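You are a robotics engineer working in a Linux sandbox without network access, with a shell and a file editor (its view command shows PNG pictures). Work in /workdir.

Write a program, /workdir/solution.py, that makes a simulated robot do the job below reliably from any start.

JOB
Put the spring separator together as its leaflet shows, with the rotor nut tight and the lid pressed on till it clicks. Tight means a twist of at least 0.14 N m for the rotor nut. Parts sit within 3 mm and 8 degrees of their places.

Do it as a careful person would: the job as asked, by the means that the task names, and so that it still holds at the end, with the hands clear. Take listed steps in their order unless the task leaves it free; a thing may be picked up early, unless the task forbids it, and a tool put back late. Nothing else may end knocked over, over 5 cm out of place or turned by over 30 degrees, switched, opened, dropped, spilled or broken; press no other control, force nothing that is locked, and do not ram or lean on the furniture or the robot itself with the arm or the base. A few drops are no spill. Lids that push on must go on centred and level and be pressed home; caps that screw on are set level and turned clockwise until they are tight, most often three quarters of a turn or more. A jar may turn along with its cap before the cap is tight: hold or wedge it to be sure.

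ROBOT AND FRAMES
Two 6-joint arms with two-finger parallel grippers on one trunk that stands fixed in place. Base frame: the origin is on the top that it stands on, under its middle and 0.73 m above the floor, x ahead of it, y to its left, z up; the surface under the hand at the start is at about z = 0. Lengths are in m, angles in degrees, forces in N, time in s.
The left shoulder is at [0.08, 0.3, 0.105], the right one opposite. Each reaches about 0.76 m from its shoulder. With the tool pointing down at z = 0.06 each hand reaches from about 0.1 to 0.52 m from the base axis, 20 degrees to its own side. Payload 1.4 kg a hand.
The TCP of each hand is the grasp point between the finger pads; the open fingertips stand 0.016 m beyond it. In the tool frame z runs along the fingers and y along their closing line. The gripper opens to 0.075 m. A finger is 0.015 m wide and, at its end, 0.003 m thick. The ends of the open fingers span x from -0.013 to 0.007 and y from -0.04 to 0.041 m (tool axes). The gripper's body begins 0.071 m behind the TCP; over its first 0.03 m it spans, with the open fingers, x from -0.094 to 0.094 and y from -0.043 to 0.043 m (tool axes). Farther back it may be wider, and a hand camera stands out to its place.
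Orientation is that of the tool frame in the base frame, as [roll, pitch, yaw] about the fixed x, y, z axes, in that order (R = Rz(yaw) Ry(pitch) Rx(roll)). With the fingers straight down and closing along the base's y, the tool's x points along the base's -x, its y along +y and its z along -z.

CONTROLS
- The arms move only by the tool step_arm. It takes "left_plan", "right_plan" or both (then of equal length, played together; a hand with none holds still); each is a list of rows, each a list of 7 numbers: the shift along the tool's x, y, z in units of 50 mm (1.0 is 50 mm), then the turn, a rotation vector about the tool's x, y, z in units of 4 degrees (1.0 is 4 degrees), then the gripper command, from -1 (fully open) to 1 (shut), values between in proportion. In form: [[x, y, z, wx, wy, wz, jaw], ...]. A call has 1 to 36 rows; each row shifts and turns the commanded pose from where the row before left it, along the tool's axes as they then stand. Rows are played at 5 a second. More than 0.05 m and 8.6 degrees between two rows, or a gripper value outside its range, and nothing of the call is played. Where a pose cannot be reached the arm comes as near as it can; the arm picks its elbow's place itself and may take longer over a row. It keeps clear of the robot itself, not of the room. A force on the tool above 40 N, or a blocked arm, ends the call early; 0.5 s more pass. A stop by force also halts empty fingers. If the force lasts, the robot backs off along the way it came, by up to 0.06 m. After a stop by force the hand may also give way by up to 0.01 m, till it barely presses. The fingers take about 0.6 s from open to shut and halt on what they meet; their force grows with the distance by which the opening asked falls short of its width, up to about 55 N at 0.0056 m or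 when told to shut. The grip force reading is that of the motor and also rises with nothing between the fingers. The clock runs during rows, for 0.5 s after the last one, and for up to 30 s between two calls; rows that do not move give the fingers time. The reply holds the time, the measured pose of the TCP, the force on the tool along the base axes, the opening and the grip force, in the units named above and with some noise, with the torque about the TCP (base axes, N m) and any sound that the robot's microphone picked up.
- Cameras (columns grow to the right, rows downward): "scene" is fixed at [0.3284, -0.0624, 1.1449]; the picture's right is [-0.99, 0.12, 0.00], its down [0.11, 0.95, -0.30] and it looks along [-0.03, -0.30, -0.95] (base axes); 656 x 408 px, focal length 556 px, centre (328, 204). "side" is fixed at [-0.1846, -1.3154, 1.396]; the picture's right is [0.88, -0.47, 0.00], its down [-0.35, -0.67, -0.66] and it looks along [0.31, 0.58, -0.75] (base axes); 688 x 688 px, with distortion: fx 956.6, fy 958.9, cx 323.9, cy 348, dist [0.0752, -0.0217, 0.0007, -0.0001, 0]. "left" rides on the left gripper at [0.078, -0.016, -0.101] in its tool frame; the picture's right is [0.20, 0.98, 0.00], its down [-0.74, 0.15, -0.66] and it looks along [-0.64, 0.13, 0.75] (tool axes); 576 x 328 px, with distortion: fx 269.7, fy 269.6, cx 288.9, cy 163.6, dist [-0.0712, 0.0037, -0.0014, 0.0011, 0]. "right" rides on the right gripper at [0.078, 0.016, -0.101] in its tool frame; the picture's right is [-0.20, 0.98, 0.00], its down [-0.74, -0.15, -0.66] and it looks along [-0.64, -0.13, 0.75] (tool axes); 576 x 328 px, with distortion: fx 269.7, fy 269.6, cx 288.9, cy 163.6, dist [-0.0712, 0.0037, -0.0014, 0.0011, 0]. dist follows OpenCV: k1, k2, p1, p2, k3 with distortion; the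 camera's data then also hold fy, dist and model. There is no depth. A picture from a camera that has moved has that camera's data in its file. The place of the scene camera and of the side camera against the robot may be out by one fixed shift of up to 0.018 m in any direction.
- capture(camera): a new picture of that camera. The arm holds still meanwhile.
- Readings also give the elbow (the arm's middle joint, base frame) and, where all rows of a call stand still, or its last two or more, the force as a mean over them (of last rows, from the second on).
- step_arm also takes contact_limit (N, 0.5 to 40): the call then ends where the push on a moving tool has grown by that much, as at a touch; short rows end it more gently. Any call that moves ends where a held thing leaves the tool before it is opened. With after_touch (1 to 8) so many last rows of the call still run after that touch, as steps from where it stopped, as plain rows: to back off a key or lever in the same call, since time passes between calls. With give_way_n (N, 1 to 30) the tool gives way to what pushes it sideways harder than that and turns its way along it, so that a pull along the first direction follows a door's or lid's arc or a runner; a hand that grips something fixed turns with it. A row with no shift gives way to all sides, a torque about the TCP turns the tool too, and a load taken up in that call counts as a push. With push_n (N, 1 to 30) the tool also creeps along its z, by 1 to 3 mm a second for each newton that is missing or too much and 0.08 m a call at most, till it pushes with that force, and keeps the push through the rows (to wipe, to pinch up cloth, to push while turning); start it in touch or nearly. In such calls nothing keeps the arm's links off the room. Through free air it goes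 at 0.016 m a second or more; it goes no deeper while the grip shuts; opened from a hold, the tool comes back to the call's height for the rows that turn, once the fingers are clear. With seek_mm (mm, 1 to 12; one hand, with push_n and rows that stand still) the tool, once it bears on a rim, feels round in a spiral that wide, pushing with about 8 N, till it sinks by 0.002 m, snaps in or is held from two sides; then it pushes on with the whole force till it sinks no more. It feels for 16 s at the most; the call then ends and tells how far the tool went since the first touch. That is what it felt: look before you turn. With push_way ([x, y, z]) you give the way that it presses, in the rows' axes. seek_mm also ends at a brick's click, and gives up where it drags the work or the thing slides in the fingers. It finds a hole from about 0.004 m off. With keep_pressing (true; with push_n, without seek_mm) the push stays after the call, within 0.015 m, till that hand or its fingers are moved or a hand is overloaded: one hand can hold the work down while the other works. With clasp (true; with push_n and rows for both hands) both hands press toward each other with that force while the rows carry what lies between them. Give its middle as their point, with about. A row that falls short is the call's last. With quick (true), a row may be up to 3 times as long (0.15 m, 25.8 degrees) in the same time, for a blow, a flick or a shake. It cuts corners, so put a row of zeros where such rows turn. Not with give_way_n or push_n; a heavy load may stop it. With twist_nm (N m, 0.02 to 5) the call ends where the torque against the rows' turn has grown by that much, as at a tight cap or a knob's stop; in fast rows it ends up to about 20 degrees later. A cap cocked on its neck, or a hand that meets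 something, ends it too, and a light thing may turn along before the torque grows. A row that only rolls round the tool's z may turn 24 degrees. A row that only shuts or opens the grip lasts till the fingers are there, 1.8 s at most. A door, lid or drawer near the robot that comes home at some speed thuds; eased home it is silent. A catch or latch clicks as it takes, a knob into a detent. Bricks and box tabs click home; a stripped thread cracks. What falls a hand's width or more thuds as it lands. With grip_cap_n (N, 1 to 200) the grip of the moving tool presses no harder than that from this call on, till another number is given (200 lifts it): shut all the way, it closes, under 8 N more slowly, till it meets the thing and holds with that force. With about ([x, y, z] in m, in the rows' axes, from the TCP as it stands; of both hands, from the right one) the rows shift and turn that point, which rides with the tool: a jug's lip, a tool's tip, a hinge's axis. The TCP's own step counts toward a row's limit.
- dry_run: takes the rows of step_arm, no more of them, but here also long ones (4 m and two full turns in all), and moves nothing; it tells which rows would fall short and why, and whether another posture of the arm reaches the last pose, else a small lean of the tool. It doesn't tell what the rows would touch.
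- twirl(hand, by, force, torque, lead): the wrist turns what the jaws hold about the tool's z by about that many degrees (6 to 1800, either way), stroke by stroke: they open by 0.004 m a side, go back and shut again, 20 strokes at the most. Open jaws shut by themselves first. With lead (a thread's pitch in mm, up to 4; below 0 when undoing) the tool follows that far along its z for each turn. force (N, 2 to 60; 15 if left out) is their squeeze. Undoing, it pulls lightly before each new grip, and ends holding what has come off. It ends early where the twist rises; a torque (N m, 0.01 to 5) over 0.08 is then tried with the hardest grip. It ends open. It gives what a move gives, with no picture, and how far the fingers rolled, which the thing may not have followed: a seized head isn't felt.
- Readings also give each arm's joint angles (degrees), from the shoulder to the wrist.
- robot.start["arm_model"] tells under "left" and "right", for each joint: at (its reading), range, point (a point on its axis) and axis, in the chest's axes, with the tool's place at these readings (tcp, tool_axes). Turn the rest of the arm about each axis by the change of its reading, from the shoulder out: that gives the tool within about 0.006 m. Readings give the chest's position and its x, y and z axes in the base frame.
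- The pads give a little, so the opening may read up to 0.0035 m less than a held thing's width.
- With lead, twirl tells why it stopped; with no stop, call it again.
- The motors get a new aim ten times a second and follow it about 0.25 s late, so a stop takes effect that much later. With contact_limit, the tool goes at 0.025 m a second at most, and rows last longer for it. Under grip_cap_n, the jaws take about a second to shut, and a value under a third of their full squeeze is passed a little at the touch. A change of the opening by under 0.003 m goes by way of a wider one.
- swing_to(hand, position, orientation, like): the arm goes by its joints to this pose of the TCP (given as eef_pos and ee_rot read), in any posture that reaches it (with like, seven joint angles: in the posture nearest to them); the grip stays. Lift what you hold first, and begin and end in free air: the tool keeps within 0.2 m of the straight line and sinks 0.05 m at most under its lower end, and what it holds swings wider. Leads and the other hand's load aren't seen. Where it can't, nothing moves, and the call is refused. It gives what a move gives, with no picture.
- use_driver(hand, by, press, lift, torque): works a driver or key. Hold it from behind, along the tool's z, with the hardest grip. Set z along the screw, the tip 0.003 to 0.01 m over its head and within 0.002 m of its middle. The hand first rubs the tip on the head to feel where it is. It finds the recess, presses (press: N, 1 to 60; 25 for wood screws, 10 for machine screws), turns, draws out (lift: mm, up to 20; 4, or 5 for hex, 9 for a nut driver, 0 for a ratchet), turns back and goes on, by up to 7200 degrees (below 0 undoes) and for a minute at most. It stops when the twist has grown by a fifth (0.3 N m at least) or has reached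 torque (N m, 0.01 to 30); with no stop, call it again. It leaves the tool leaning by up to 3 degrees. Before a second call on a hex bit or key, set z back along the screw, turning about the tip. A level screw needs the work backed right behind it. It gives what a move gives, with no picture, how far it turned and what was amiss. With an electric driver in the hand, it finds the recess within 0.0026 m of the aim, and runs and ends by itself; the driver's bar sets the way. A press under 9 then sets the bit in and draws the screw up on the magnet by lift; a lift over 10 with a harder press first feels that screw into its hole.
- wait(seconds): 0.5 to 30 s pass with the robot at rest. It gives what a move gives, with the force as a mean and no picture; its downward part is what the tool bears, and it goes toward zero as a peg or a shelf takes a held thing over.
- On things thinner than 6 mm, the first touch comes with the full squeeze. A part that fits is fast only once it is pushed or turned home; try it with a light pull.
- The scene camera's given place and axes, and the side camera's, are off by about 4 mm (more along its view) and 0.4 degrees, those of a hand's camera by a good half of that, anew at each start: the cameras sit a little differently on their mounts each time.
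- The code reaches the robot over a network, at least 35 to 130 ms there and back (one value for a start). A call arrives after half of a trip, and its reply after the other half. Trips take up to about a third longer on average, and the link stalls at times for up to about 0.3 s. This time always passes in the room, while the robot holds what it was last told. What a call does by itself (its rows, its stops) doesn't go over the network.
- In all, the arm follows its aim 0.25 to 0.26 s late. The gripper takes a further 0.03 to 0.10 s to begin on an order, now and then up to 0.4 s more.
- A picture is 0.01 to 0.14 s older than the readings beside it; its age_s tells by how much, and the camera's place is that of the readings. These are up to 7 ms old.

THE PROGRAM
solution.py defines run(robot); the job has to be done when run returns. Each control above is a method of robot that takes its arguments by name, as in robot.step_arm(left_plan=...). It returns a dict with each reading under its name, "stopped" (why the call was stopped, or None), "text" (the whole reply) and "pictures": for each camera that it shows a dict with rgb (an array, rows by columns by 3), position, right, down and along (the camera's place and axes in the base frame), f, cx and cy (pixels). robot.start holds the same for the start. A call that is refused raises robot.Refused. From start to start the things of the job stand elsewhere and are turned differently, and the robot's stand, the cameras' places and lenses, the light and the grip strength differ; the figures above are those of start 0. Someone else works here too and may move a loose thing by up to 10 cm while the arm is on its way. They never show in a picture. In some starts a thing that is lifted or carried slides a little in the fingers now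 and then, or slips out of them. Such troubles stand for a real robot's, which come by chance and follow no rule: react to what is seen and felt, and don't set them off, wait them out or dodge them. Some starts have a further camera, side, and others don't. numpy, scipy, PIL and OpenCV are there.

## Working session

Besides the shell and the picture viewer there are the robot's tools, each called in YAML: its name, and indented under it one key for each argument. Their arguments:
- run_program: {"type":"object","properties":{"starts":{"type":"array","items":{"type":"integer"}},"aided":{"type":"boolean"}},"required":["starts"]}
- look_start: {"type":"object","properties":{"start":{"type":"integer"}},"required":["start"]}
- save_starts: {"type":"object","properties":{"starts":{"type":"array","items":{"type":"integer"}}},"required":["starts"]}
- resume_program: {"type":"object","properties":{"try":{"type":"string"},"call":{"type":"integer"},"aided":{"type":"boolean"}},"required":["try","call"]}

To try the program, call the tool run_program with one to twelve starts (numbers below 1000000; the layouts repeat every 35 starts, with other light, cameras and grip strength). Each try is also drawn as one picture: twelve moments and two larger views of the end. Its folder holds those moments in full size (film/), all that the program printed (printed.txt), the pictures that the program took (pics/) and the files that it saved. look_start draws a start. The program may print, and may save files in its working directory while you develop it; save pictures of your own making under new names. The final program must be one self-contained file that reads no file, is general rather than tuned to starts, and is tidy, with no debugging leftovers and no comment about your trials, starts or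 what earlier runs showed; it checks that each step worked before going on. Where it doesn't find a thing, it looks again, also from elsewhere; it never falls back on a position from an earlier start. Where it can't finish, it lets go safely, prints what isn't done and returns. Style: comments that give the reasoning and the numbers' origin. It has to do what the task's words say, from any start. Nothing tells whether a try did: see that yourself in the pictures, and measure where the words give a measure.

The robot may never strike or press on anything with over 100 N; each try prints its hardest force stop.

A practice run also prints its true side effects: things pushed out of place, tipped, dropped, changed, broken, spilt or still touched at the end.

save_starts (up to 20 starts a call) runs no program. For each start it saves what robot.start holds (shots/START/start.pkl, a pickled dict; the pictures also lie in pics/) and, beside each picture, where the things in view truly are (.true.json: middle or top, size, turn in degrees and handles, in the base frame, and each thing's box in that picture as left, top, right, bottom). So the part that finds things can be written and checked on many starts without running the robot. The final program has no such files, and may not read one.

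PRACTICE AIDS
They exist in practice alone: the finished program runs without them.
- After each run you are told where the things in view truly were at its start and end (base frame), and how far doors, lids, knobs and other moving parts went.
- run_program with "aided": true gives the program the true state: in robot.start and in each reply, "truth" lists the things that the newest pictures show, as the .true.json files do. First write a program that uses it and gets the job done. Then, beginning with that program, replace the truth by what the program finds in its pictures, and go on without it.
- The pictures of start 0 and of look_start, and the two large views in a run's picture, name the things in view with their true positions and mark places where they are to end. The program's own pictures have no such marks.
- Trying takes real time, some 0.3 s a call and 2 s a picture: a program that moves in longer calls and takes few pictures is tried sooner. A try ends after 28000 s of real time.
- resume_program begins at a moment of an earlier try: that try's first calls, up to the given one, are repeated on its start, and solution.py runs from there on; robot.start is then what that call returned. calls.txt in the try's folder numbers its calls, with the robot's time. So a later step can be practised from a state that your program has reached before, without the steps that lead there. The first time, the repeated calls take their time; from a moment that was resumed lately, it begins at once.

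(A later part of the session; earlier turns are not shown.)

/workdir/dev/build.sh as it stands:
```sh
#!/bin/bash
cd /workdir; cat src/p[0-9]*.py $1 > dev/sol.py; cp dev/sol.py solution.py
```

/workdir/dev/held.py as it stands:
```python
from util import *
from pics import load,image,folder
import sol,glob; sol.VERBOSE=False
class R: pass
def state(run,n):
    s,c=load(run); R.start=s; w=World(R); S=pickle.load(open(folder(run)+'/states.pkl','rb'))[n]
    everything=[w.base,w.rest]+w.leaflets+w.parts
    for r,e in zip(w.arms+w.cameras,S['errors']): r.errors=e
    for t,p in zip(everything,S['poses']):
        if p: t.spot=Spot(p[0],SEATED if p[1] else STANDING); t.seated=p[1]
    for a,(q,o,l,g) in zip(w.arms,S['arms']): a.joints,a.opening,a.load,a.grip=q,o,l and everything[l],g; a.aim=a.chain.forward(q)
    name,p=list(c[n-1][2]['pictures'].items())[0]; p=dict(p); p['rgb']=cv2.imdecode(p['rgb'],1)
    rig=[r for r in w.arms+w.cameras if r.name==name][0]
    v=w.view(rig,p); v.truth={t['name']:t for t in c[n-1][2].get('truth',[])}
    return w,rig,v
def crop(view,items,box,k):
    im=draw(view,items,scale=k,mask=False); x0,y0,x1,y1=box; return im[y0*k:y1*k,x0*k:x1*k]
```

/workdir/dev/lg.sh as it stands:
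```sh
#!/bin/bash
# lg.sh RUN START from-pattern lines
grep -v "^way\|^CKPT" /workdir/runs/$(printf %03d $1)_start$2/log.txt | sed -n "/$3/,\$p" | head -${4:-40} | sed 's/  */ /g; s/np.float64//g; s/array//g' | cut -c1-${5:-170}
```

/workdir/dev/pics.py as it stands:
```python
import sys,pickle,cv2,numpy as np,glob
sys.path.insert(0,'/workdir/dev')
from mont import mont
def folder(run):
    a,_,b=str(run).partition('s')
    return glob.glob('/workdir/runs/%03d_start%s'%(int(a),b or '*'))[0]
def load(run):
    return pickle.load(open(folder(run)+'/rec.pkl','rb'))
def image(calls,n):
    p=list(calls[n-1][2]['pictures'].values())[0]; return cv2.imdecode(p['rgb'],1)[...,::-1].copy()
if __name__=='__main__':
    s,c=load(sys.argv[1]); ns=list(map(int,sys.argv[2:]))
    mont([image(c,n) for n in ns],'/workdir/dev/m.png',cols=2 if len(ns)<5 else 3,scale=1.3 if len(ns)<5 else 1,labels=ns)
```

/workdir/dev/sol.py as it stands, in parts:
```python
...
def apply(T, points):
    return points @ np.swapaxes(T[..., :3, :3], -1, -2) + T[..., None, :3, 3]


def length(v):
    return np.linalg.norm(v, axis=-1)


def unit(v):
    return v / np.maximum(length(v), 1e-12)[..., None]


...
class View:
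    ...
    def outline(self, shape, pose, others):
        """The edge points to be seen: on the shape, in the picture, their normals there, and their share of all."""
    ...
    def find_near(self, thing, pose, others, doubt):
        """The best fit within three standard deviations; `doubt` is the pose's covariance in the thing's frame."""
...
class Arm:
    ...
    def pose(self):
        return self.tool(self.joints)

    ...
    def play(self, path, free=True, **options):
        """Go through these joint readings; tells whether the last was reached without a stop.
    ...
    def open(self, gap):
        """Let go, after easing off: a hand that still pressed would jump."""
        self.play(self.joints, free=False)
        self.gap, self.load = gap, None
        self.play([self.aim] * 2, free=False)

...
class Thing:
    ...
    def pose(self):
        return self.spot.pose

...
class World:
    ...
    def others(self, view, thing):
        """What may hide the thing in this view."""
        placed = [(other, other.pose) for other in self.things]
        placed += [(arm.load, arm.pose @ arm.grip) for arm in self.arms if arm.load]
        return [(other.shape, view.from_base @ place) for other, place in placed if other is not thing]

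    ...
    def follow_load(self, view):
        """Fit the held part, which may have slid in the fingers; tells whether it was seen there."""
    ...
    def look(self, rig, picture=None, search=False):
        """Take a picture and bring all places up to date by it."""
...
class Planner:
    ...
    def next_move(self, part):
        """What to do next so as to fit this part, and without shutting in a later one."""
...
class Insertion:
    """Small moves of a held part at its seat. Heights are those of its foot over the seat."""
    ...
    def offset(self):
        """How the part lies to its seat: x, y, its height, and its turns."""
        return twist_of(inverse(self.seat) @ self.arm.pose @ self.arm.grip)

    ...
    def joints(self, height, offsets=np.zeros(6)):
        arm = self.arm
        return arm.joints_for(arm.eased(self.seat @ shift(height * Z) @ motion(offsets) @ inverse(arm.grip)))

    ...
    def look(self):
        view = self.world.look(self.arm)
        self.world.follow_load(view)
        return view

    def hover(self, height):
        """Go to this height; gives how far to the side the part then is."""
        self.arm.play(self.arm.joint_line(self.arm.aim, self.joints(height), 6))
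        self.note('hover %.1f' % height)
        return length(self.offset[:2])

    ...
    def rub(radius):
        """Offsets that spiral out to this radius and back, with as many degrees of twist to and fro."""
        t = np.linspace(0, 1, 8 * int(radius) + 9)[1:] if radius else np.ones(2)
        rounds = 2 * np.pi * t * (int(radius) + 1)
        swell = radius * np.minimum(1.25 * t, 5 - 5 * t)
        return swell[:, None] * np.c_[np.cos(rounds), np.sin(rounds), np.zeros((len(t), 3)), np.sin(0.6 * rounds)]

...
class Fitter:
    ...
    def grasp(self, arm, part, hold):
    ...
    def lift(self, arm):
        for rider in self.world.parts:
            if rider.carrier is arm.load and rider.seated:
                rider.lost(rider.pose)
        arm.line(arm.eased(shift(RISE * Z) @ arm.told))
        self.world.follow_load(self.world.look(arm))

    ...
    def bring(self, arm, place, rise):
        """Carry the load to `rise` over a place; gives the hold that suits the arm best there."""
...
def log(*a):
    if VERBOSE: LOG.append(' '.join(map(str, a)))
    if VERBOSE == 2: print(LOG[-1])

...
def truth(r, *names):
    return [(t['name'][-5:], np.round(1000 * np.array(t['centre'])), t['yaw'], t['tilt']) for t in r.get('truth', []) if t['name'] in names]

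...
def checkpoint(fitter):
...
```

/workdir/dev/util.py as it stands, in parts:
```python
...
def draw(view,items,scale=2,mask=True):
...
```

View /workdir/dev/m.png

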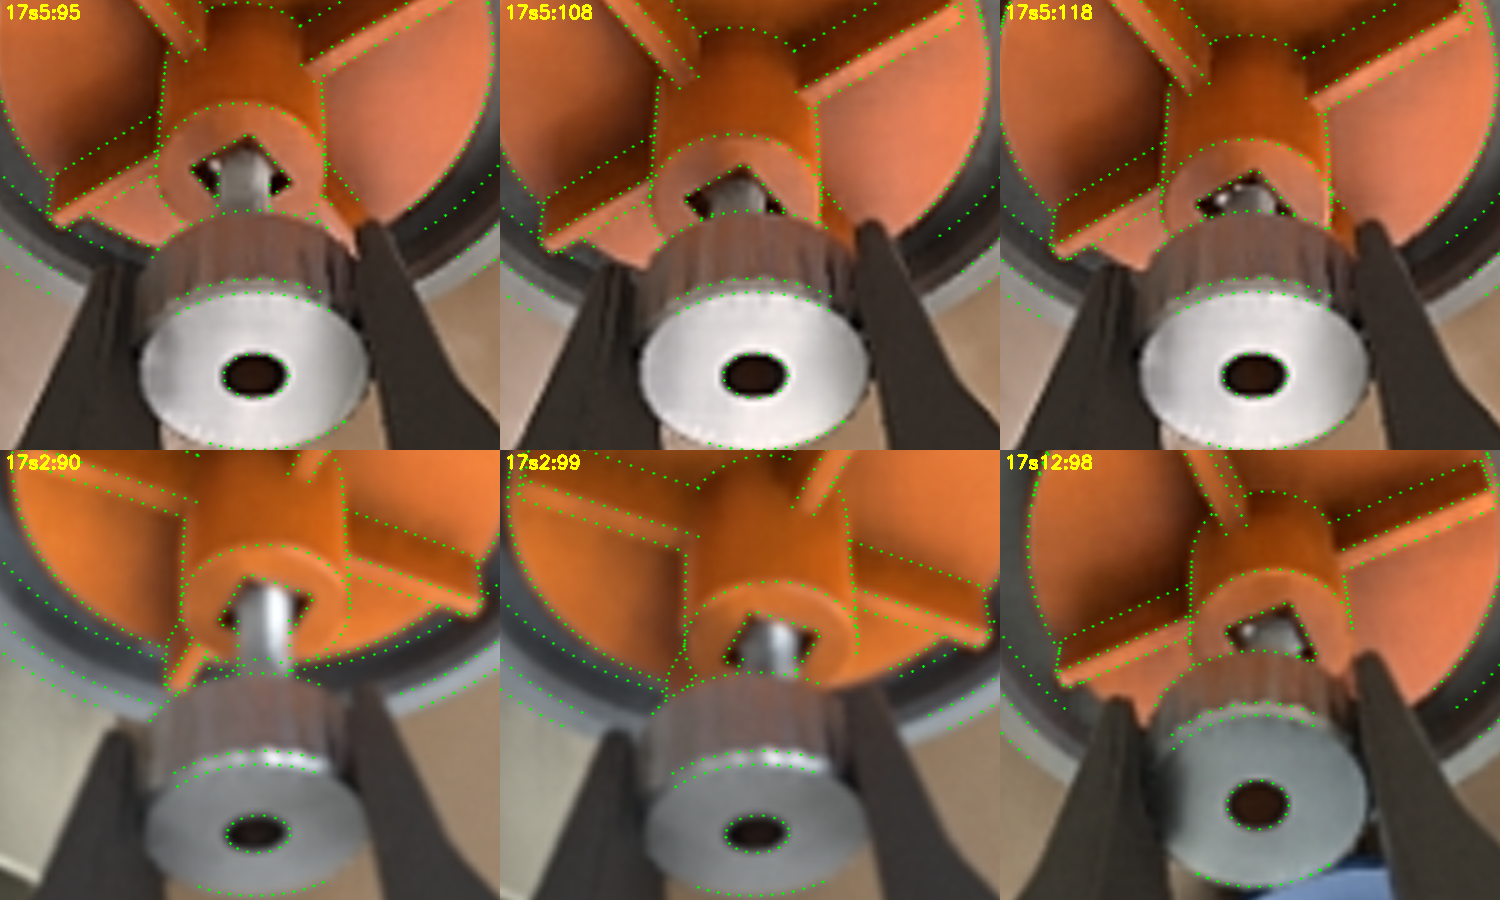

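```bash
cd /workdir/dev; export OMP_NUM_THREADS=1 OPENBLAS_NUM_THREADS=1; cat > t16.py <<'E'
from held import *
for run in sys.argv[1:]:
    s,c=load(run); S=pickle.load(open(folder(run)+'/states.pkl','rb')); print(run)
    stud=None; rows=[]
    for n in sorted(S):
        a=S[n]['arms'][0]
        if not n or a[2]!=6 or c[n-1][1].get('camera')!='right': continue
        w,rig,v=state(run,n); base,rotor=w.base.pose[:3,3].copy(),w.rotor.pose.copy()
        nut=rig.pose@rig.grip
        if length((nut[:3,3]-base)[:2])>15 or nut[2,3]<108: continue
        w.follow_load(v); nut=rig.pose@rig.grip; cen=apply(nut,np.array([[0,0,7.]]))[0]
        tr=1000*np.array(v.truth['rotor nut']['centre']); st=1000*np.array(v.truth['gate rest']['centre'] if 'gate rest' in v.truth else [t for t in s['truth'] if t['name']=='gate rest'][0]['centre'])+[110,70,0]
        d=cen-tr; studest=(st+d)[:2]
        # the same, with the nut slid along the line of sight to its true height
        ray=unit(cen-v.pose[:3,3]); studest2=(st+d-ray*d[2]/ray[2])[:2]
        hub=apply(rotor,np.array([[0,0,26.]]))[0]
        rows.append([*(studest-base[:2]),*(studest-hub[:2]),d[2],*(studest2-base[:2]),*(studest2-hub[:2]),*ray[:2]])
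    rows=np.array(rows); print(' n',len(rows),'stud-base, stud-hub, dz, (depth fixed) stud-base, stud-hub, ray\n',rows.mean(0),'\n',rows.std(0))
E
python3 t16.py 17s5 17s2 17s12 17s4 16s5 16s4; cat /tmp/mock.txt | grep -v "^not done: \[\]" | uniq | sed -n '/^22 /,$p' | cut -c1-150
```

```text
17s5
 n 4 stud-base, stud-hub, dz, (depth fixed) stud-base, stud-hub, ray
 [-0.7   0.12 -1.1  -0.16 -0.55 -0.32 -0.18 -0.72 -0.46 -0.28  0.39] 
 [0.46 0.42 0.46 0.39 0.41 0.84 0.58 0.85 0.56 0.5  0.01]
17s2
 n 11 stud-base, stud-hub, dz, (depth fixed) stud-base, stud-hub, ray
 [ 0.22  1.36 -0.2   1.45 -1.06  0.24  0.32 -0.17  0.41 -0.02  0.62] 
 [0.99 0.74 1.01 0.71 0.45 0.37 0.57 0.4  0.55 0.44 0.18]
17s12
 n 3 stud-base, stud-hub, dz, (depth fixed) stud-base, stud-hub, ray
 [ 0.23  0.01 -0.39  0.62 -1.39  0.61  0.2  -0.    0.8  -0.29 -0.04] 
 [0.8  0.9  0.83 0.77 0.28 0.53 0.37 0.58 0.45 0.36 0.37]
17s4
 n 4 stud-base, stud-hub, dz, (depth fixed) stud-base, stud-hub, ray
 [-0.31  0.58 -0.78  0.09 -0.3  -0.41  0.39 -0.89 -0.1  -0.26  0.44] 
 [1.08 0.56 1.21 0.78 1.31 1.16 0.28 1.08 0.24 0.48 0.02]
16s5
 n 2 stud-base, stud-hub, dz, (depth fixed) stud-base, stud-hub, ray
 [-1.23  0.18 -0.92  0.44 -0.66 -0.99 -0.21 -0.68  0.05 -0.06  0.45] 
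 [0.   0.37 0.05 0.37 0.25 0.51 0.46 0.56 0.46 0.52 0.07]
16s4
 n 2 stud-base, stud-hub, dz, (depth fixed) stud-base, stud-hub, ray
 [-0.46  0.55 -0.39  0.81 -1.11 -0.31 -0.07 -0.24  0.19  0.    0.41] 
 [1.57 0.51 1.55 0.66 0.21 0.73 0.38 0.7  0.53 0.55 0.01]
22 calls 207 t 394.0 cpu 35 | catcup rotsea rotnut drusea chugat> chugat lidsea hopsea | ['tighten 248 0 -0.9914448613738104']
23 calls 197 t 384.0 cpu 13 | catcup rotsea rotnut drusea chugat lidsea hopsea | ['tighten 248 8 -1.0']
24 calls 203 t 398.0 cpu 15 | catcup rotsea rotnut drusea chugat lidsea hopsea | ['tighten 240 0 -1.0']
25 calls 197 t 385.0 cpu 15 | catcup rotsea rotnut drusea chugat lidsea hopsea | ['tighten 232 -8 -1.0']
26 calls 196 t 373.0 cpu 10 | catcup rotsea rotnut drusea chugat lidsea hopsea | ['tighten 248 8 -1.0']
27 calls 197 t 382.0 cpu 11 | catcup rotsea rotnut drusea chugat lidsea hopsea | ['tighten 248 16 -0.9914448613738104']
there is no clear way for the right arm
not done: ['chute gate', 'lid', 'hopper']
28 calls 137 t 290.0 cpu 35 | catcup rotsea rotnut drusea chugat chugat chugat chugat chugat chugat chugat | ['tighten 256 16 -1.0']
there is no way to grasp the chute gate
not done: ['chute gate', 'lid', 'hopper']
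29 calls 137 t 293.0 cpu 113 | catcup rotsea rotnut drusea | ['tighten 232 -8 -1.0']
```

```bash
cd /workdir; grep -B3 "ERRAND right rotor nut" runs/017_start5/log.txt | grep "CKPT\|ERR" | head -4; head -3 runs/017_start5/calls.txt | cut -c1-200; sed -n 78,81p runs/017_start5/calls.txt | cut -c1-120
cat > dev/exp4.py <<'E'
RESUME = ('/workdir/runs/017_start5', 78)
def main(robot, f):
    w = f.world; arm, part, hold, stop = f.planner.next_move(w.nut)
    f.grasp(arm, part, hold); f.lift(arm)
    hold = f.bring(arm, part.place, part.over); job = Insertion(w, arm, hold.turned)
    job.hover(28); job.hover(17); job.look(); checkpoint(f)
    global VERBOSE
    def spiral(radius, rounds, n, spin=0, spins=1, tilt=0):
        t = np.linspace(0, 1, n + 1)[1:]; a = 2 * np.pi * rounds * t; s = np.minimum(1.2 * t, 6 - 6 * t); e = np.minimum(1, np.minimum(6 * t, 6 - 6 * t))
        return np.c_[radius * s * np.cos(a), radius * s * np.sin(a), 0 * a, tilt * e * np.cos(1.6 * a), tilt * e * np.sin(1.6 * a), spin * np.sin(2 * np.pi * spins * t)]
    def seek():
        way = (arm.pose[:3, :3].T @ -Z).tolist()
        arm.play([arm.aim] * 2, free=False, push_n=3, seek_mm=3, push_way=way); arm.aim = arm.joints
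        log('SEEK', arm.reply['text'][:300].replace('\n', ' '))
    methods = dict(
        seek=seek,
        low=lambda: arm.play(job.joints(job.height - 1.2, spiral(4, 5, 36)), free=False),
        spin=lambda: arm.play(job.joints(job.height - 2, spiral(2, 4, 36, 22, 2)), free=False),
        wobble=lambda: arm.play(job.joints(job.height - 2.5, spiral(2, 3, 36, 0, 0, 3)), free=False),
        big=lambda: arm.play(job.joints(job.height - 3, spiral(8, 5, 36)), free=False))
    for lap in range(5):
        for name, method in methods.items():
            VERBOSE = False
            job.hover(14)
            for height in (12, 11.5, 11.5):
                if job.hover(height) < 0.6: break
            arm.play(job.joints(6, job.rub(0)), free=False); o = job.offset; t = arm.reply['t']
            VERBOSE = True
            if job.height < 7.8:
                log('TRIAL peck IN', o[:3]); continue
            method(); o2 = job.offset
            arm.play(job.joints(5, job.rub(0)), free=False)
            log('TRIAL peck out', o[:3], name, 'IN' if job.height < 7.8 else 'out', o2[:3], job.offset[:3], '%.0fs' % (arm.reply['t'] - t))
        job.hover(17); job.look()
E
dev/build.sh dev/exp4.py
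```

```text
CKPT 78
ERRAND right rotor nut seat w 24.2 gap 40.2 down 0.99 t 120.2
ERRAND right rotor nut seat w 24.2 gap 40.2 down 0.97 t 234.0
CKPT 148
1 12.6 s step_arm
2 15.4 s step_arm
3 15.5 s capture
78 120.3 s capture
79 126.6 s step_arm
80 126.6 s capture
81 128.6 s step_arm
```

resume_program:
  try: "017_start5"
  call: 78
  aided: true

```text
start 5: the program ran to its end; ended at 333 s after 139 calls; force stops 1, the hardest at 40 N; side effects: ss nut is still touched; picture: runs/018_start5/film.png
truly, at the start (base frame, m): catch cup middle [0.404, -0.128, 0.028], turned -89.0 degrees; orange rotor middle [0.26, 0.055, 0.013], turned 174.0 degrees; separator drum middle [0.412, 0.142, 0.031], turned -96.0 degrees; chute gate middle [0.439, -0.057, 0.006], turned -18.0 degrees; feed hopper middle [0.43, -0.276, 0.023], turned 162.0 degrees; rotor nut middle [0.375, 0.006, 0.007], turned -46.0 degrees; drum lid middle [0.312, -0.275, 0.014], turned 17.0 degrees; thumb nut middle [0.333, 0.333, 0.007], turned 90.0 degrees; press bridge middle [0.413, 0.368, 0.006], turned -86.0 degrees; thumb nut middle [0.323, 0.403, 0.007], turned 90.0 degrees; spring separator leaflet middle [0.581, -0.078, 0.133], turned -91.0 degrees; hand press leaflet middle [0.582, 0.538, 0.133], turned -90.0 degrees; gate rest middle [0.188, -0.102, 0.007], turned 0.0 degrees
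truly, at the end (base frame, m): catch cup middle [0.298, -0.13, 0.034], turned -75.0 degrees; orange rotor middle [0.298, -0.032, 0.086], turned -180.0 degrees; separator drum middle [0.412, 0.142, 0.031], turned -96.0 degrees; chute gate middle [0.439, -0.057, 0.006], turned -18.0 degrees; feed hopper middle [0.43, -0.276, 0.023], turned 162.0 degrees; rotor nut middle [0.298, -0.032, 0.112], turned -11.0 degrees; drum lid middle [0.312, -0.275, 0.014], turned 17.0 degrees; gate rest middle [0.188, -0.102, 0.007], turned 0.0 degrees; spring separator leaflet middle [0.581, -0.078, 0.133], turned -91.0 degrees; palm knob middle [0.233, 0.378, 0.015], turned 90.0 degrees; thumb nut middle [0.333, 0.333, 0.007], turned 90.0 degrees; thumb nut middle [0.323, 0.403, 0.007], turned 90.0 degrees; press bridge middle [0.413, 0.368, 0.006], turned -86.0 degrees; brass die middle [0.193, 0.523, 0.008], turned -84.0 degrees
calls 217 real 408 cpu 10
```

```bash
cd /workdir; grep "TRIAL\|SEEK\|load\|CKPT\|REPLY" runs/018_start5/log.txt | sed 's/  */ /g' | cut -c1-330 | awk '!/REPLY/ || c++<3'
```

```text
 load rotor nut merit 0.59 share 0.21 moved [-0.21 -0.09 0.2 -1.65 0.47 0.25] open 23.7
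 load rotor nut merit 0.62 share 0.45 moved [-0.53 -0.11 0.63 0.41 -0.47 0.01] open 23.7
 load rotor nut merit 0.69 share 0.45 moved [-0.56 -0.15 0.75 0.18 -0.45 0.07] open 23.7
CKPT 92
REPLY None {'the right tool went since the first touch': [0.0, 0.0016, -0.0051]} open 23.7
SEEK t: 162.1 left_eef_pos: [0.1135, 0.1481, 0.1876] left_ee_rot: [-180.0, 25.0, 109.9] left_ft_force: [-0.5, 0.5, -0.7] left_mean force: [0.14, 0.06, 0.04] left_ft_torque: [-0.02, 0.03, -0.03] left_opening: 0.0751 left_gripper_force: 0.0 left_joint angles: [70.7, -34.9, 0.0, 114.7, 75.2, 90.2, 0.5] left
TRIAL peck out [ 0.42 -0.19 9.51] seek IN [1.8 1.96 4.17] [1.85 1.66 4.21] 18s
TRIAL peck IN [ 1.91 -0.08 6.46]
TRIAL peck out [-0.13 0.21 9.31] spin IN [0.86 0.35 7.23] [1.63 0.54 4.72] 9s
TRIAL peck IN [0.92 0.41 6.7 ]
TRIAL peck IN [1.17 0.33 6.53]
 load rotor nut merit 0.70 share 0.45 moved [ 0.3 -0.05 -0.47 0.43 -0.14 -0.01] open 23.7
TRIAL peck IN [1.07 0.41 5.04]
TRIAL peck IN [1.3 0.54 7.07]
TRIAL peck IN [1.3 0.94 5.17]
TRIAL peck out [-0.55 0.37 9.99] wobble out [-0.7 -1.05 9.86] [-0.7 -0.99 9.73] 9s
TRIAL peck IN [1.29 0.66 5.26]
 load rotor nut merit 0.68 share 0.45 moved [-0.19 0.02 0.4 0.02 -1.13 -0.02] open 23.7
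REPLY None {'the right tool went since the first touch': [0.0, 0.0002, -0.0002]} open 23.7
SEEK t: 236.9 left_eef_pos: [0.1136, 0.1481, 0.1876] left_ee_rot: [-180.0, 25.0, 110.0] left_ft_force: [-0.4, 0.4, 0.3] left_mean force: [0.12, 0.03, 0.1] left_ft_torque: [-0.02, 0.03, -0.02] left_opening: 0.0751 left_gripper_force: 0.1 left_joint angles: [70.7, -34.9, 0.0, 114.7, 75.2, 90.3, 0.6] left_e
TRIAL peck out [-0.52 -0.17 9.65] seek out [0.51 0.2 9.19] [ 0.42 -0.59 9.18] 18s
TRIAL peck out [ 0.39 -0.01 9.4 ] low out [ 0.6 -0.13 9.48] [ 0.6 -0.13 9.38] 9s
TRIAL peck out [ 0.54 -0.54 9.48] spin IN [1.52 1.03 4.77] [1.48 0.82 4.71] 9s
TRIAL peck IN [0.75 0.66 5.12]
TRIAL peck IN [ 0.23 -0.11 5.5 ]
 load rotor nut merit 0.70 share 0.46 moved [ 0.66 0.13 -0.74 0.21 -1.49 -0.11] open 23.7
TRIAL peck IN [-0.51 0.23 7.29]
TRIAL peck IN [-0.95 -0.29 7.41]
TRIAL peck IN [0.78 0.18 6.17]
TRIAL peck IN [-0.09 1.02 6.32]
TRIAL peck IN [-0.38 0.82 6.88]
REPLY None {'stops so far': '1, the hardest at 40 N'} open 23.7
 load rotor nut merit 0.66 share 0.46 moved [ 0.44 0.08 -0.27 0. -1.4 -0.04] open 23.7
SEEK t: 315.7 left_eef_pos: [0.1134, 0.1481, 0.1876] left_ee_rot: [-180.0, 25.0, 109.9] left_ft_force: [0.1, -0.4, 0.9] left_mean force: [0.39, 0.04, 0.09] left_ft_torque: [-0.02, -0.01, -0.02] left_opening: 0.0751 left_gripper_force: 0.0 left_joint angles: [70.8, -34.9, 0.0, 114.7, 75.2, 90.3, 0.6] left
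TRIAL peck out [-0.92 -0.1 7.99] seek IN [ 2.29 -0.53 6.06] [ 1.34 -0.25 5.81] 21s
TRIAL peck IN [0.83 0.21 6.41]
TRIAL peck IN [0.75 0.31 6.74]
TRIAL peck IN [0.52 0.55 7.06]
TRIAL peck IN [ 0.19 -0.12 7.35]
 load rotor nut merit 0.72 share 0.46 moved [-0.61 -0.28 1.46 0.37 -0.26 0.12] open 23.7
```

```bash
cd /workdir/dev; export OMP_NUM_THREADS=1 OPENBLAS_NUM_THREADS=1; ./build.sh; cat > t17.py <<'E'
from held import *
for run in sys.argv[1:]:
    s,c=load(run); S=pickle.load(open(folder(run)+'/states.pkl','rb')); print(run); k=0
    for n in sorted(S):
        a=S[n]['arms'][0]
        if not n or a[2]!=6 or c[n-1][1].get('camera')!='right': continue
        tr=[t for t in c[n-1][2]['truth'] if t['name']=='rotor nut']
        if not tr or not 0.1<tr[0]['centre'][2]<0.1135: continue
        k+=1
        if k>4: break
        w,rig,v=state(run,n); B=w.base.pose.copy(); Ro=w.rotor.pose.copy()
        w.follow_load(v); nut=rig.pose@rig.grip; Rt=rig.pose[:3,:3]
        x=unit(Rt[:,0]*[1,1,0]); y=np.cross(x,Z)
        def f(p): d=nut[:3,3]-p; return np.array([d@x,d@y])
        out=[]
        for t,z in ((w.base,99),(w.rotor,26)):
            fit=v.find_near(t,v.from_base@t.pose,w.others(v,t),np.diag([1,1,.3,.3,.3,1.])**2)
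            out.append(f(apply(v.pose@fit.pose,np.array([[0,0,z]]))[0]))
        print(n,'nut-base',f(apply(B,np.array([[0,0,99]]))[0]),'nut-hub',f(apply(Ro,np.array([[0,0,26]]))[0]),'same picture',*out,'dz %.1f'%(apply(nut,np.array([[0,0,7.]]))[0][2]-1000*tr[0]['centre'][2]),'grip',rig.grip[:3,3],'F',c[n-2][2].get('right_ft_force'))
E
python3 t17.py 18s5 16s5 16s4 17s4 17s12 17s2
```

```text
18s5
167 nut-base [ 1.74 -0.27] nut-hub [ 2.08 -0.2 ] same picture [-0.5   0.19] [0.13 0.57] dz 1.0 grip [-3.2  -0.22 19.07] F [-3.1, -3.3, -17.5]
191 nut-base [1.68 0.82] nut-hub [-0.28  1.74] same picture [-0.03  0.26] [0.19 0.67] dz 1.7 grip [-2.99 -0.13 18.75] F [-3.5, -4.5, -23.0]
217 nut-base [ 1.11 -0.42] nut-hub [-0.58 -0.04] same picture [-0.3  -0.01] [-0.13  0.31] dz 0.9 grip [-3.43 -0.45 19.97] F [-8.0, -9.2, -27.1]
16s5
107 nut-base [-1.99  0.08] nut-hub [-1.88  0.68] same picture [-0.75 -0.12] [-0.56  0.58] dz -1.4 grip [-2.52 -0.45 19.14] F [-3.6, -1.4, 0.0]
125 nut-base [-2.03 -0.13] nut-hub [-1.74  0.46] same picture [-0.87 -0.15] [-0.66  0.53] dz -1.3 grip [-5.08 -0.52 19.16] F [-2.8, -2.5, -0.2]
141 nut-base [-1.48  0.23] nut-hub [-1.07  0.82] same picture [-0.18 -0.  ] [0.09 0.64] dz 0.0 grip [-5.58 -0.35 19.17] F [-0.6, -0.6, 2.2]
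156 nut-base [-1.27  0.02] nut-hub [-0.75  0.59] same picture [-0.42 -0.05] [-0.15  0.6 ] dz -0.8 grip [-5.52 -0.39 18.96] F [-0.3, 1.4, 2.6]
16s4
116 nut-base [-1.12 -0.16] nut-hub [-0.82  0.61] same picture [-1.03 -0.22] [-0.59  0.28] dz -1.5 grip [-1.43 -0.34 19.29] F [1.8, 1.7, 3.2]
132 nut-base [-1.44 -0.35] nut-hub [-1.09  0.31] same picture [-1.33 -0.12] [-0.84  0.33] dz -1.2 grip [-1.02 -0.33 17.99] F [0.3, 0.3, 1.7]
148 nut-base [-1.28 -0.26] nut-hub [-0.91  0.35] same picture [-1.54 -0.13] [-1.1   0.28] dz -1.2 grip [-0.54 -0.29 15.81] F [1.2, -0.1, 2.3]
163 nut-base [-2.63 -0.19] nut-hub [-2.28  0.38] same picture [-2.14 -0.19] [-1.65  0.22] dz -2.4 grip [-1.42 -0.31 13.97] F [2.6, 2.0, 2.2]
17s4
137 nut-base [0.27 0.47] nut-hub [0.64 0.35] same picture [0.15 0.09] [ 0.93 -0.16] dz 1.6 grip [-0.6  -0.28 18.65] F [-2.2, -1.7, -14.4]
139 nut-base [ 0.69 -0.43] nut-hub [ 1.03 -0.7 ] same picture [ 0.11 -0.04] [ 0.83 -0.38] dz 1.8 grip [-1.05 -0.35 19.18] F [-0.7, -0.2, -18.7]
142 nut-base [-1.67  1.35] nut-hub [-1.59  1.74] same picture [-0.56  0.04] [0.5  0.61] dz 1.8 grip [-1.79 -0.43 20.4 ] F [11.4, 7.2, -18.7]
167 nut-base [0.43 0.32] nut-hub [-0.14 -0.9 ] same picture [ 0.53 -0.08] [ 0.71 -0.44] dz 0.8 grip [-1.37 -0.18 19.06] F [-2.5, -1.6, -15.0]
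17s12
166 nut-base [-0.21 -0.47] nut-hub [-0.04 -0.09] same picture [-0.34 -0.1 ] [ 0.34 -0.07] dz 0.6 grip [-0.63  0.73 20.79] F [-4.7, -6.0, -15.8]
168 nut-base [ 0.35 -1.43] nut-hub [ 0.54 -1.06] same picture [-0.79 -0.06] [ 0.19 -0.08] dz 1.3 grip [-1.49  0.79 21.41] F [-0.7, -1.1, -20.0]
171 nut-base [-0.35  1.43] nut-hub [-0.78  1.36] same picture [0.45 0.32] [1.04 0.61] dz 3.5 grip [-0.65  0.91 20.99] F [1.2, 0.8, -23.5]
200 nut-base [-0.62 -0.68] nut-hub [-0.81 -1.34] same picture [-0.88 -0.19] [-0.71 -0.21] dz 0.3 grip [-0.98  0.63 19.26] F [-1.7, -0.5, -15.9]
17s2
272 nut-base [-0.98  0.02] nut-hub [-1.37  0.28] same picture [-1.17  0.09] [-1.31  0.44] dz 0.1 grip [-1.19  0.36 19.56] F [-4.7, -3.1, -17.2]
274 nut-base [-0.7   0.12] nut-hub [-0.9   0.55] same picture [-1.19 -0.26] [-1.16  0.24] dz -0.1 grip [-1.77  0.39 20.36] F [1.0, -1.1, -19.2]
277 nut-base [1.08 1.38] nut-hub [0.68 1.15] same picture [-0.02 -0.21] [-0.15 -0.5 ] dz 1.2 grip [-0.45  0.49 22.62] F [11.8, 7.4, -19.3]
313 nut-base [-0.82 -0.11] nut-hub [-1.51  0.68] same picture [-0.99 -0.25] [-0.88  0.25] dz -0.1 grip [-0.71  0.56 19.87] F [-5.7, -5.8, -17.1]
```

```bash
cd /workdir; grep -h "REPLY" runs/017_start*/log.txt | cut -c1-150 | sed 's/row [0-9]*/row N/g; s/{.*//' | sort | uniq -c; dev/lg.sh 17 5 "SETBACK the rotor nut does not" 400 150 | grep -v "hover\|press\|  *down" | head -48; grep -h "SETBACK\|search" runs/017_start5/log.txt | sed -n '12,16p' | cut -c1-150
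```

```text
    136 REPLY None 
      3 REPLY stopped in row N (right hand): the force on the tool passed its limit at 40 N (the readings are from after the stop); the commanded pose is now
      5 REPLY stopped in row N (right hand): the force on the tool passed its limit at 40 N (the readings are from after the stop); the commanded pose is now 
      1 REPLY stopped in row N (right hand): the force on the tool passed its limit at 48 N (the readings are from after the stop); the commanded pose is now 
      5 REPLY stopped in row N (right hand): the held thing left the tool; the commanded pose is now the measured one 
      4 REPLY stopped in row N (right hand): the torque grew by the amount asked; the commanded pose is now the measured one 
SETBACK the rotor nut does not go in
[129]
look right gate 0.54 lid 0.75 opper 0.65
 load rotor nut merit 0.73 share 0.47 moved [-0.22 -0.07 0.29 0.07 -0.63 0.03] open 23.7
[135]
look right r nut 0.61 gate 0.58 lid 0.77
[137]
look right r nut 0.61 gate 0.49 lid 0.80 opper 0.62
shut [ 0.79 -0.78 0.11 0.11 0.27 -0.12] 23.3 [ 0.71 -0.57 0. -0.06 0.28 -0.02]
[143]
look right gate 0.52 lid 0.81 opper 0.57
 load rotor nut merit 0.71 share 0.46 moved [-0.94 -0.48 0.2 -0.04 -0.09 0.19] open 23.3
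REPLY stopped in row 10 (right hand): the held thing left the tool; the commanded pose is now the measured one {'stopped in row 10 (right hand)': 'the
SETBACK the rotor nut slipped out
[147]
look scene base 0.60 rest 0.51 h cup 0.54 rotor 0.66 drum 0.69 gate 0.66 lid 0.80 opper 0.67
search scene rotor nut [0.74 0.74 0.19 0.19 0.15] [372. -80. 0.]
[148]
look side base 0.52 rest 0.45 h cup 0.75 rotor 0.64 r nut 0.57 drum 0.70 gate 0.53 lid 0.57 opper 0.62
[150]
look right base 0.43 h cup 0.74 rotor 0.64 gate 0.63 lid 0.79 opper 0.65
[152]
look right base 0.47 h cup 0.76 rotor 0.67 gate 0.60 lid 0.80 opper 0.65
[154]
look right base 0.48 h cup 0.77 rotor 0.66 gate 0.61 lid 0.79 opper 0.65
[156]
look right base 0.47 h cup 0.79 rotor 0.64 gate 0.58 lid 0.82 opper 0.66
[158]
look right base 0.50 h cup 0.79 rotor 0.65 gate 0.62 lid 0.82 opper 0.65
[160]
look right base 0.49 h cup 0.78 rotor 0.67 gate 0.63 lid 0.82 opper 0.66
[162]
look right base 0.45 h cup 0.77 rotor 0.67 gate 0.60 lid 0.79 opper 0.65
[164]
look right base 0.47 h cup 0.79 rotor 0.63 gate 0.60 lid 0.75 opper 0.65
[166]
look right base 0.50 h cup 0.77 rotor 0.65 gate 0.62 lid 0.80 opper 0.67
[168]
look right base 0.49 h cup 0.76 rotor 0.63 gate 0.59 lid 0.81 opper 0.67
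[170]
look right base 0.45 h cup 0.78 rotor 0.66 gate 0.63 lid 0.78 opper 0.64
[172]
look right base 0.51 h cup 0.80 rotor 0.64 gate 0.64 lid 0.80 opper 0.65
[174]
look right base 0.50 h cup 0.80 rotor 0.66 gate 0.61 lid 0.80 opper 0.67
[176]
look right base 0.48 h cup 0.81 rotor 0.67 gate 0.58 lid 0.81 opper 0.66
[178]
search side leaflet [] None
search scene leaflet [0.45 0.45 0.33 0.24 0.19 0.19] [492. 547.   0.]
search right catch cup [0.74] [ 431. -174.    0.]
SETBACK the catch cup is not where it was
SETBACK the rotor nut does not go in
```

```bash
cd /workdir/dev; export OMP_NUM_THREADS=1 OPENBLAS_NUM_THREADS=1; python3 - <<'E'
from held import *
s,c=load('17s5')
print(c[144][2]['text'][:200]); print(sol.truth(c[146][2],'rotor nut'))
w,rig,v=state('17s5',150)
items=[(t.shape,v.from_base@t.pose) for t in w.things]
print(v.outline(w.nut.shape,v.from_base@w.nut.pose,w.others(v,w.nut))[3])
cv2.imwrite('m.png',draw(v,items))
E
grep -h "REPLY None" ../runs/017_start*/log.txt | cut -c1-60 | sort | uniq -c
```

```text
t: 251.4
left_eef_pos: [0.1134, 0.148, 0.1878]
left_ee_rot: [180.0, 25.0, 109.9]
left_ft_force: [0.8, 0.3, 0.0]
left_mean force: [0.85, -0.08, 0.35]
left_ft_torque: [0.01, 0.0, 0.0]
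left_opening: 0.07
[('r nut', array([363., -87.,   7.]), -51.0, 0)]
0.0
     13 REPLY None {'right hand out of reach, approached as far as t
      2 REPLY None {'stops so far': '1, the hardest at 40 N'} open 0
     27 REPLY None {'stops so far': '1, the hardest at 40 N'} open 2
      8 REPLY None {'stops so far': '1, the hardest at 40 N'} open 3
      1 REPLY None {'stops so far': '1, the hardest at 40 N'} open 7
      3 REPLY None {'stops so far': '2, the hardest at 40 N'} open 0
     14 REPLY None {'stops so far': '2, the hardest at 40 N'} open 2
      4 REPLY None {'stops so far': '2, the hardest at 40 N'} open 4
      1 REPLY None {'stops so far': '2, the hardest at 40 N'} open 7
      2 REPLY None {'stops so far': '2, the hardest at 48 N'} open 0
     20 REPLY None {'stops so far': '2, the hardest at 48 N'} open 2
      5 REPLY None {'stops so far': '2, the hardest at 48 N'} open 4
      1 REPLY None {'stops so far': '2, the hardest at 48 N'} open 7
     10 REPLY None {'stops so far': '3, the hardest at 40 N'} open 2
      2 REPLY None {'stops so far': '3, the hardest at 48 N'} open 0
     17 REPLY None {'stops so far': '3, the hardest at 48 N'} open 2
      4 REPLY None {'stops so far': '3, the hardest at 48 N'} open 4
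      1 REPLY None {'stops so far': '3, the hardest at 48 N'} open 7
      1 REPLY None {'stops so far': '4, the hardest at 40 N'} open 0
```

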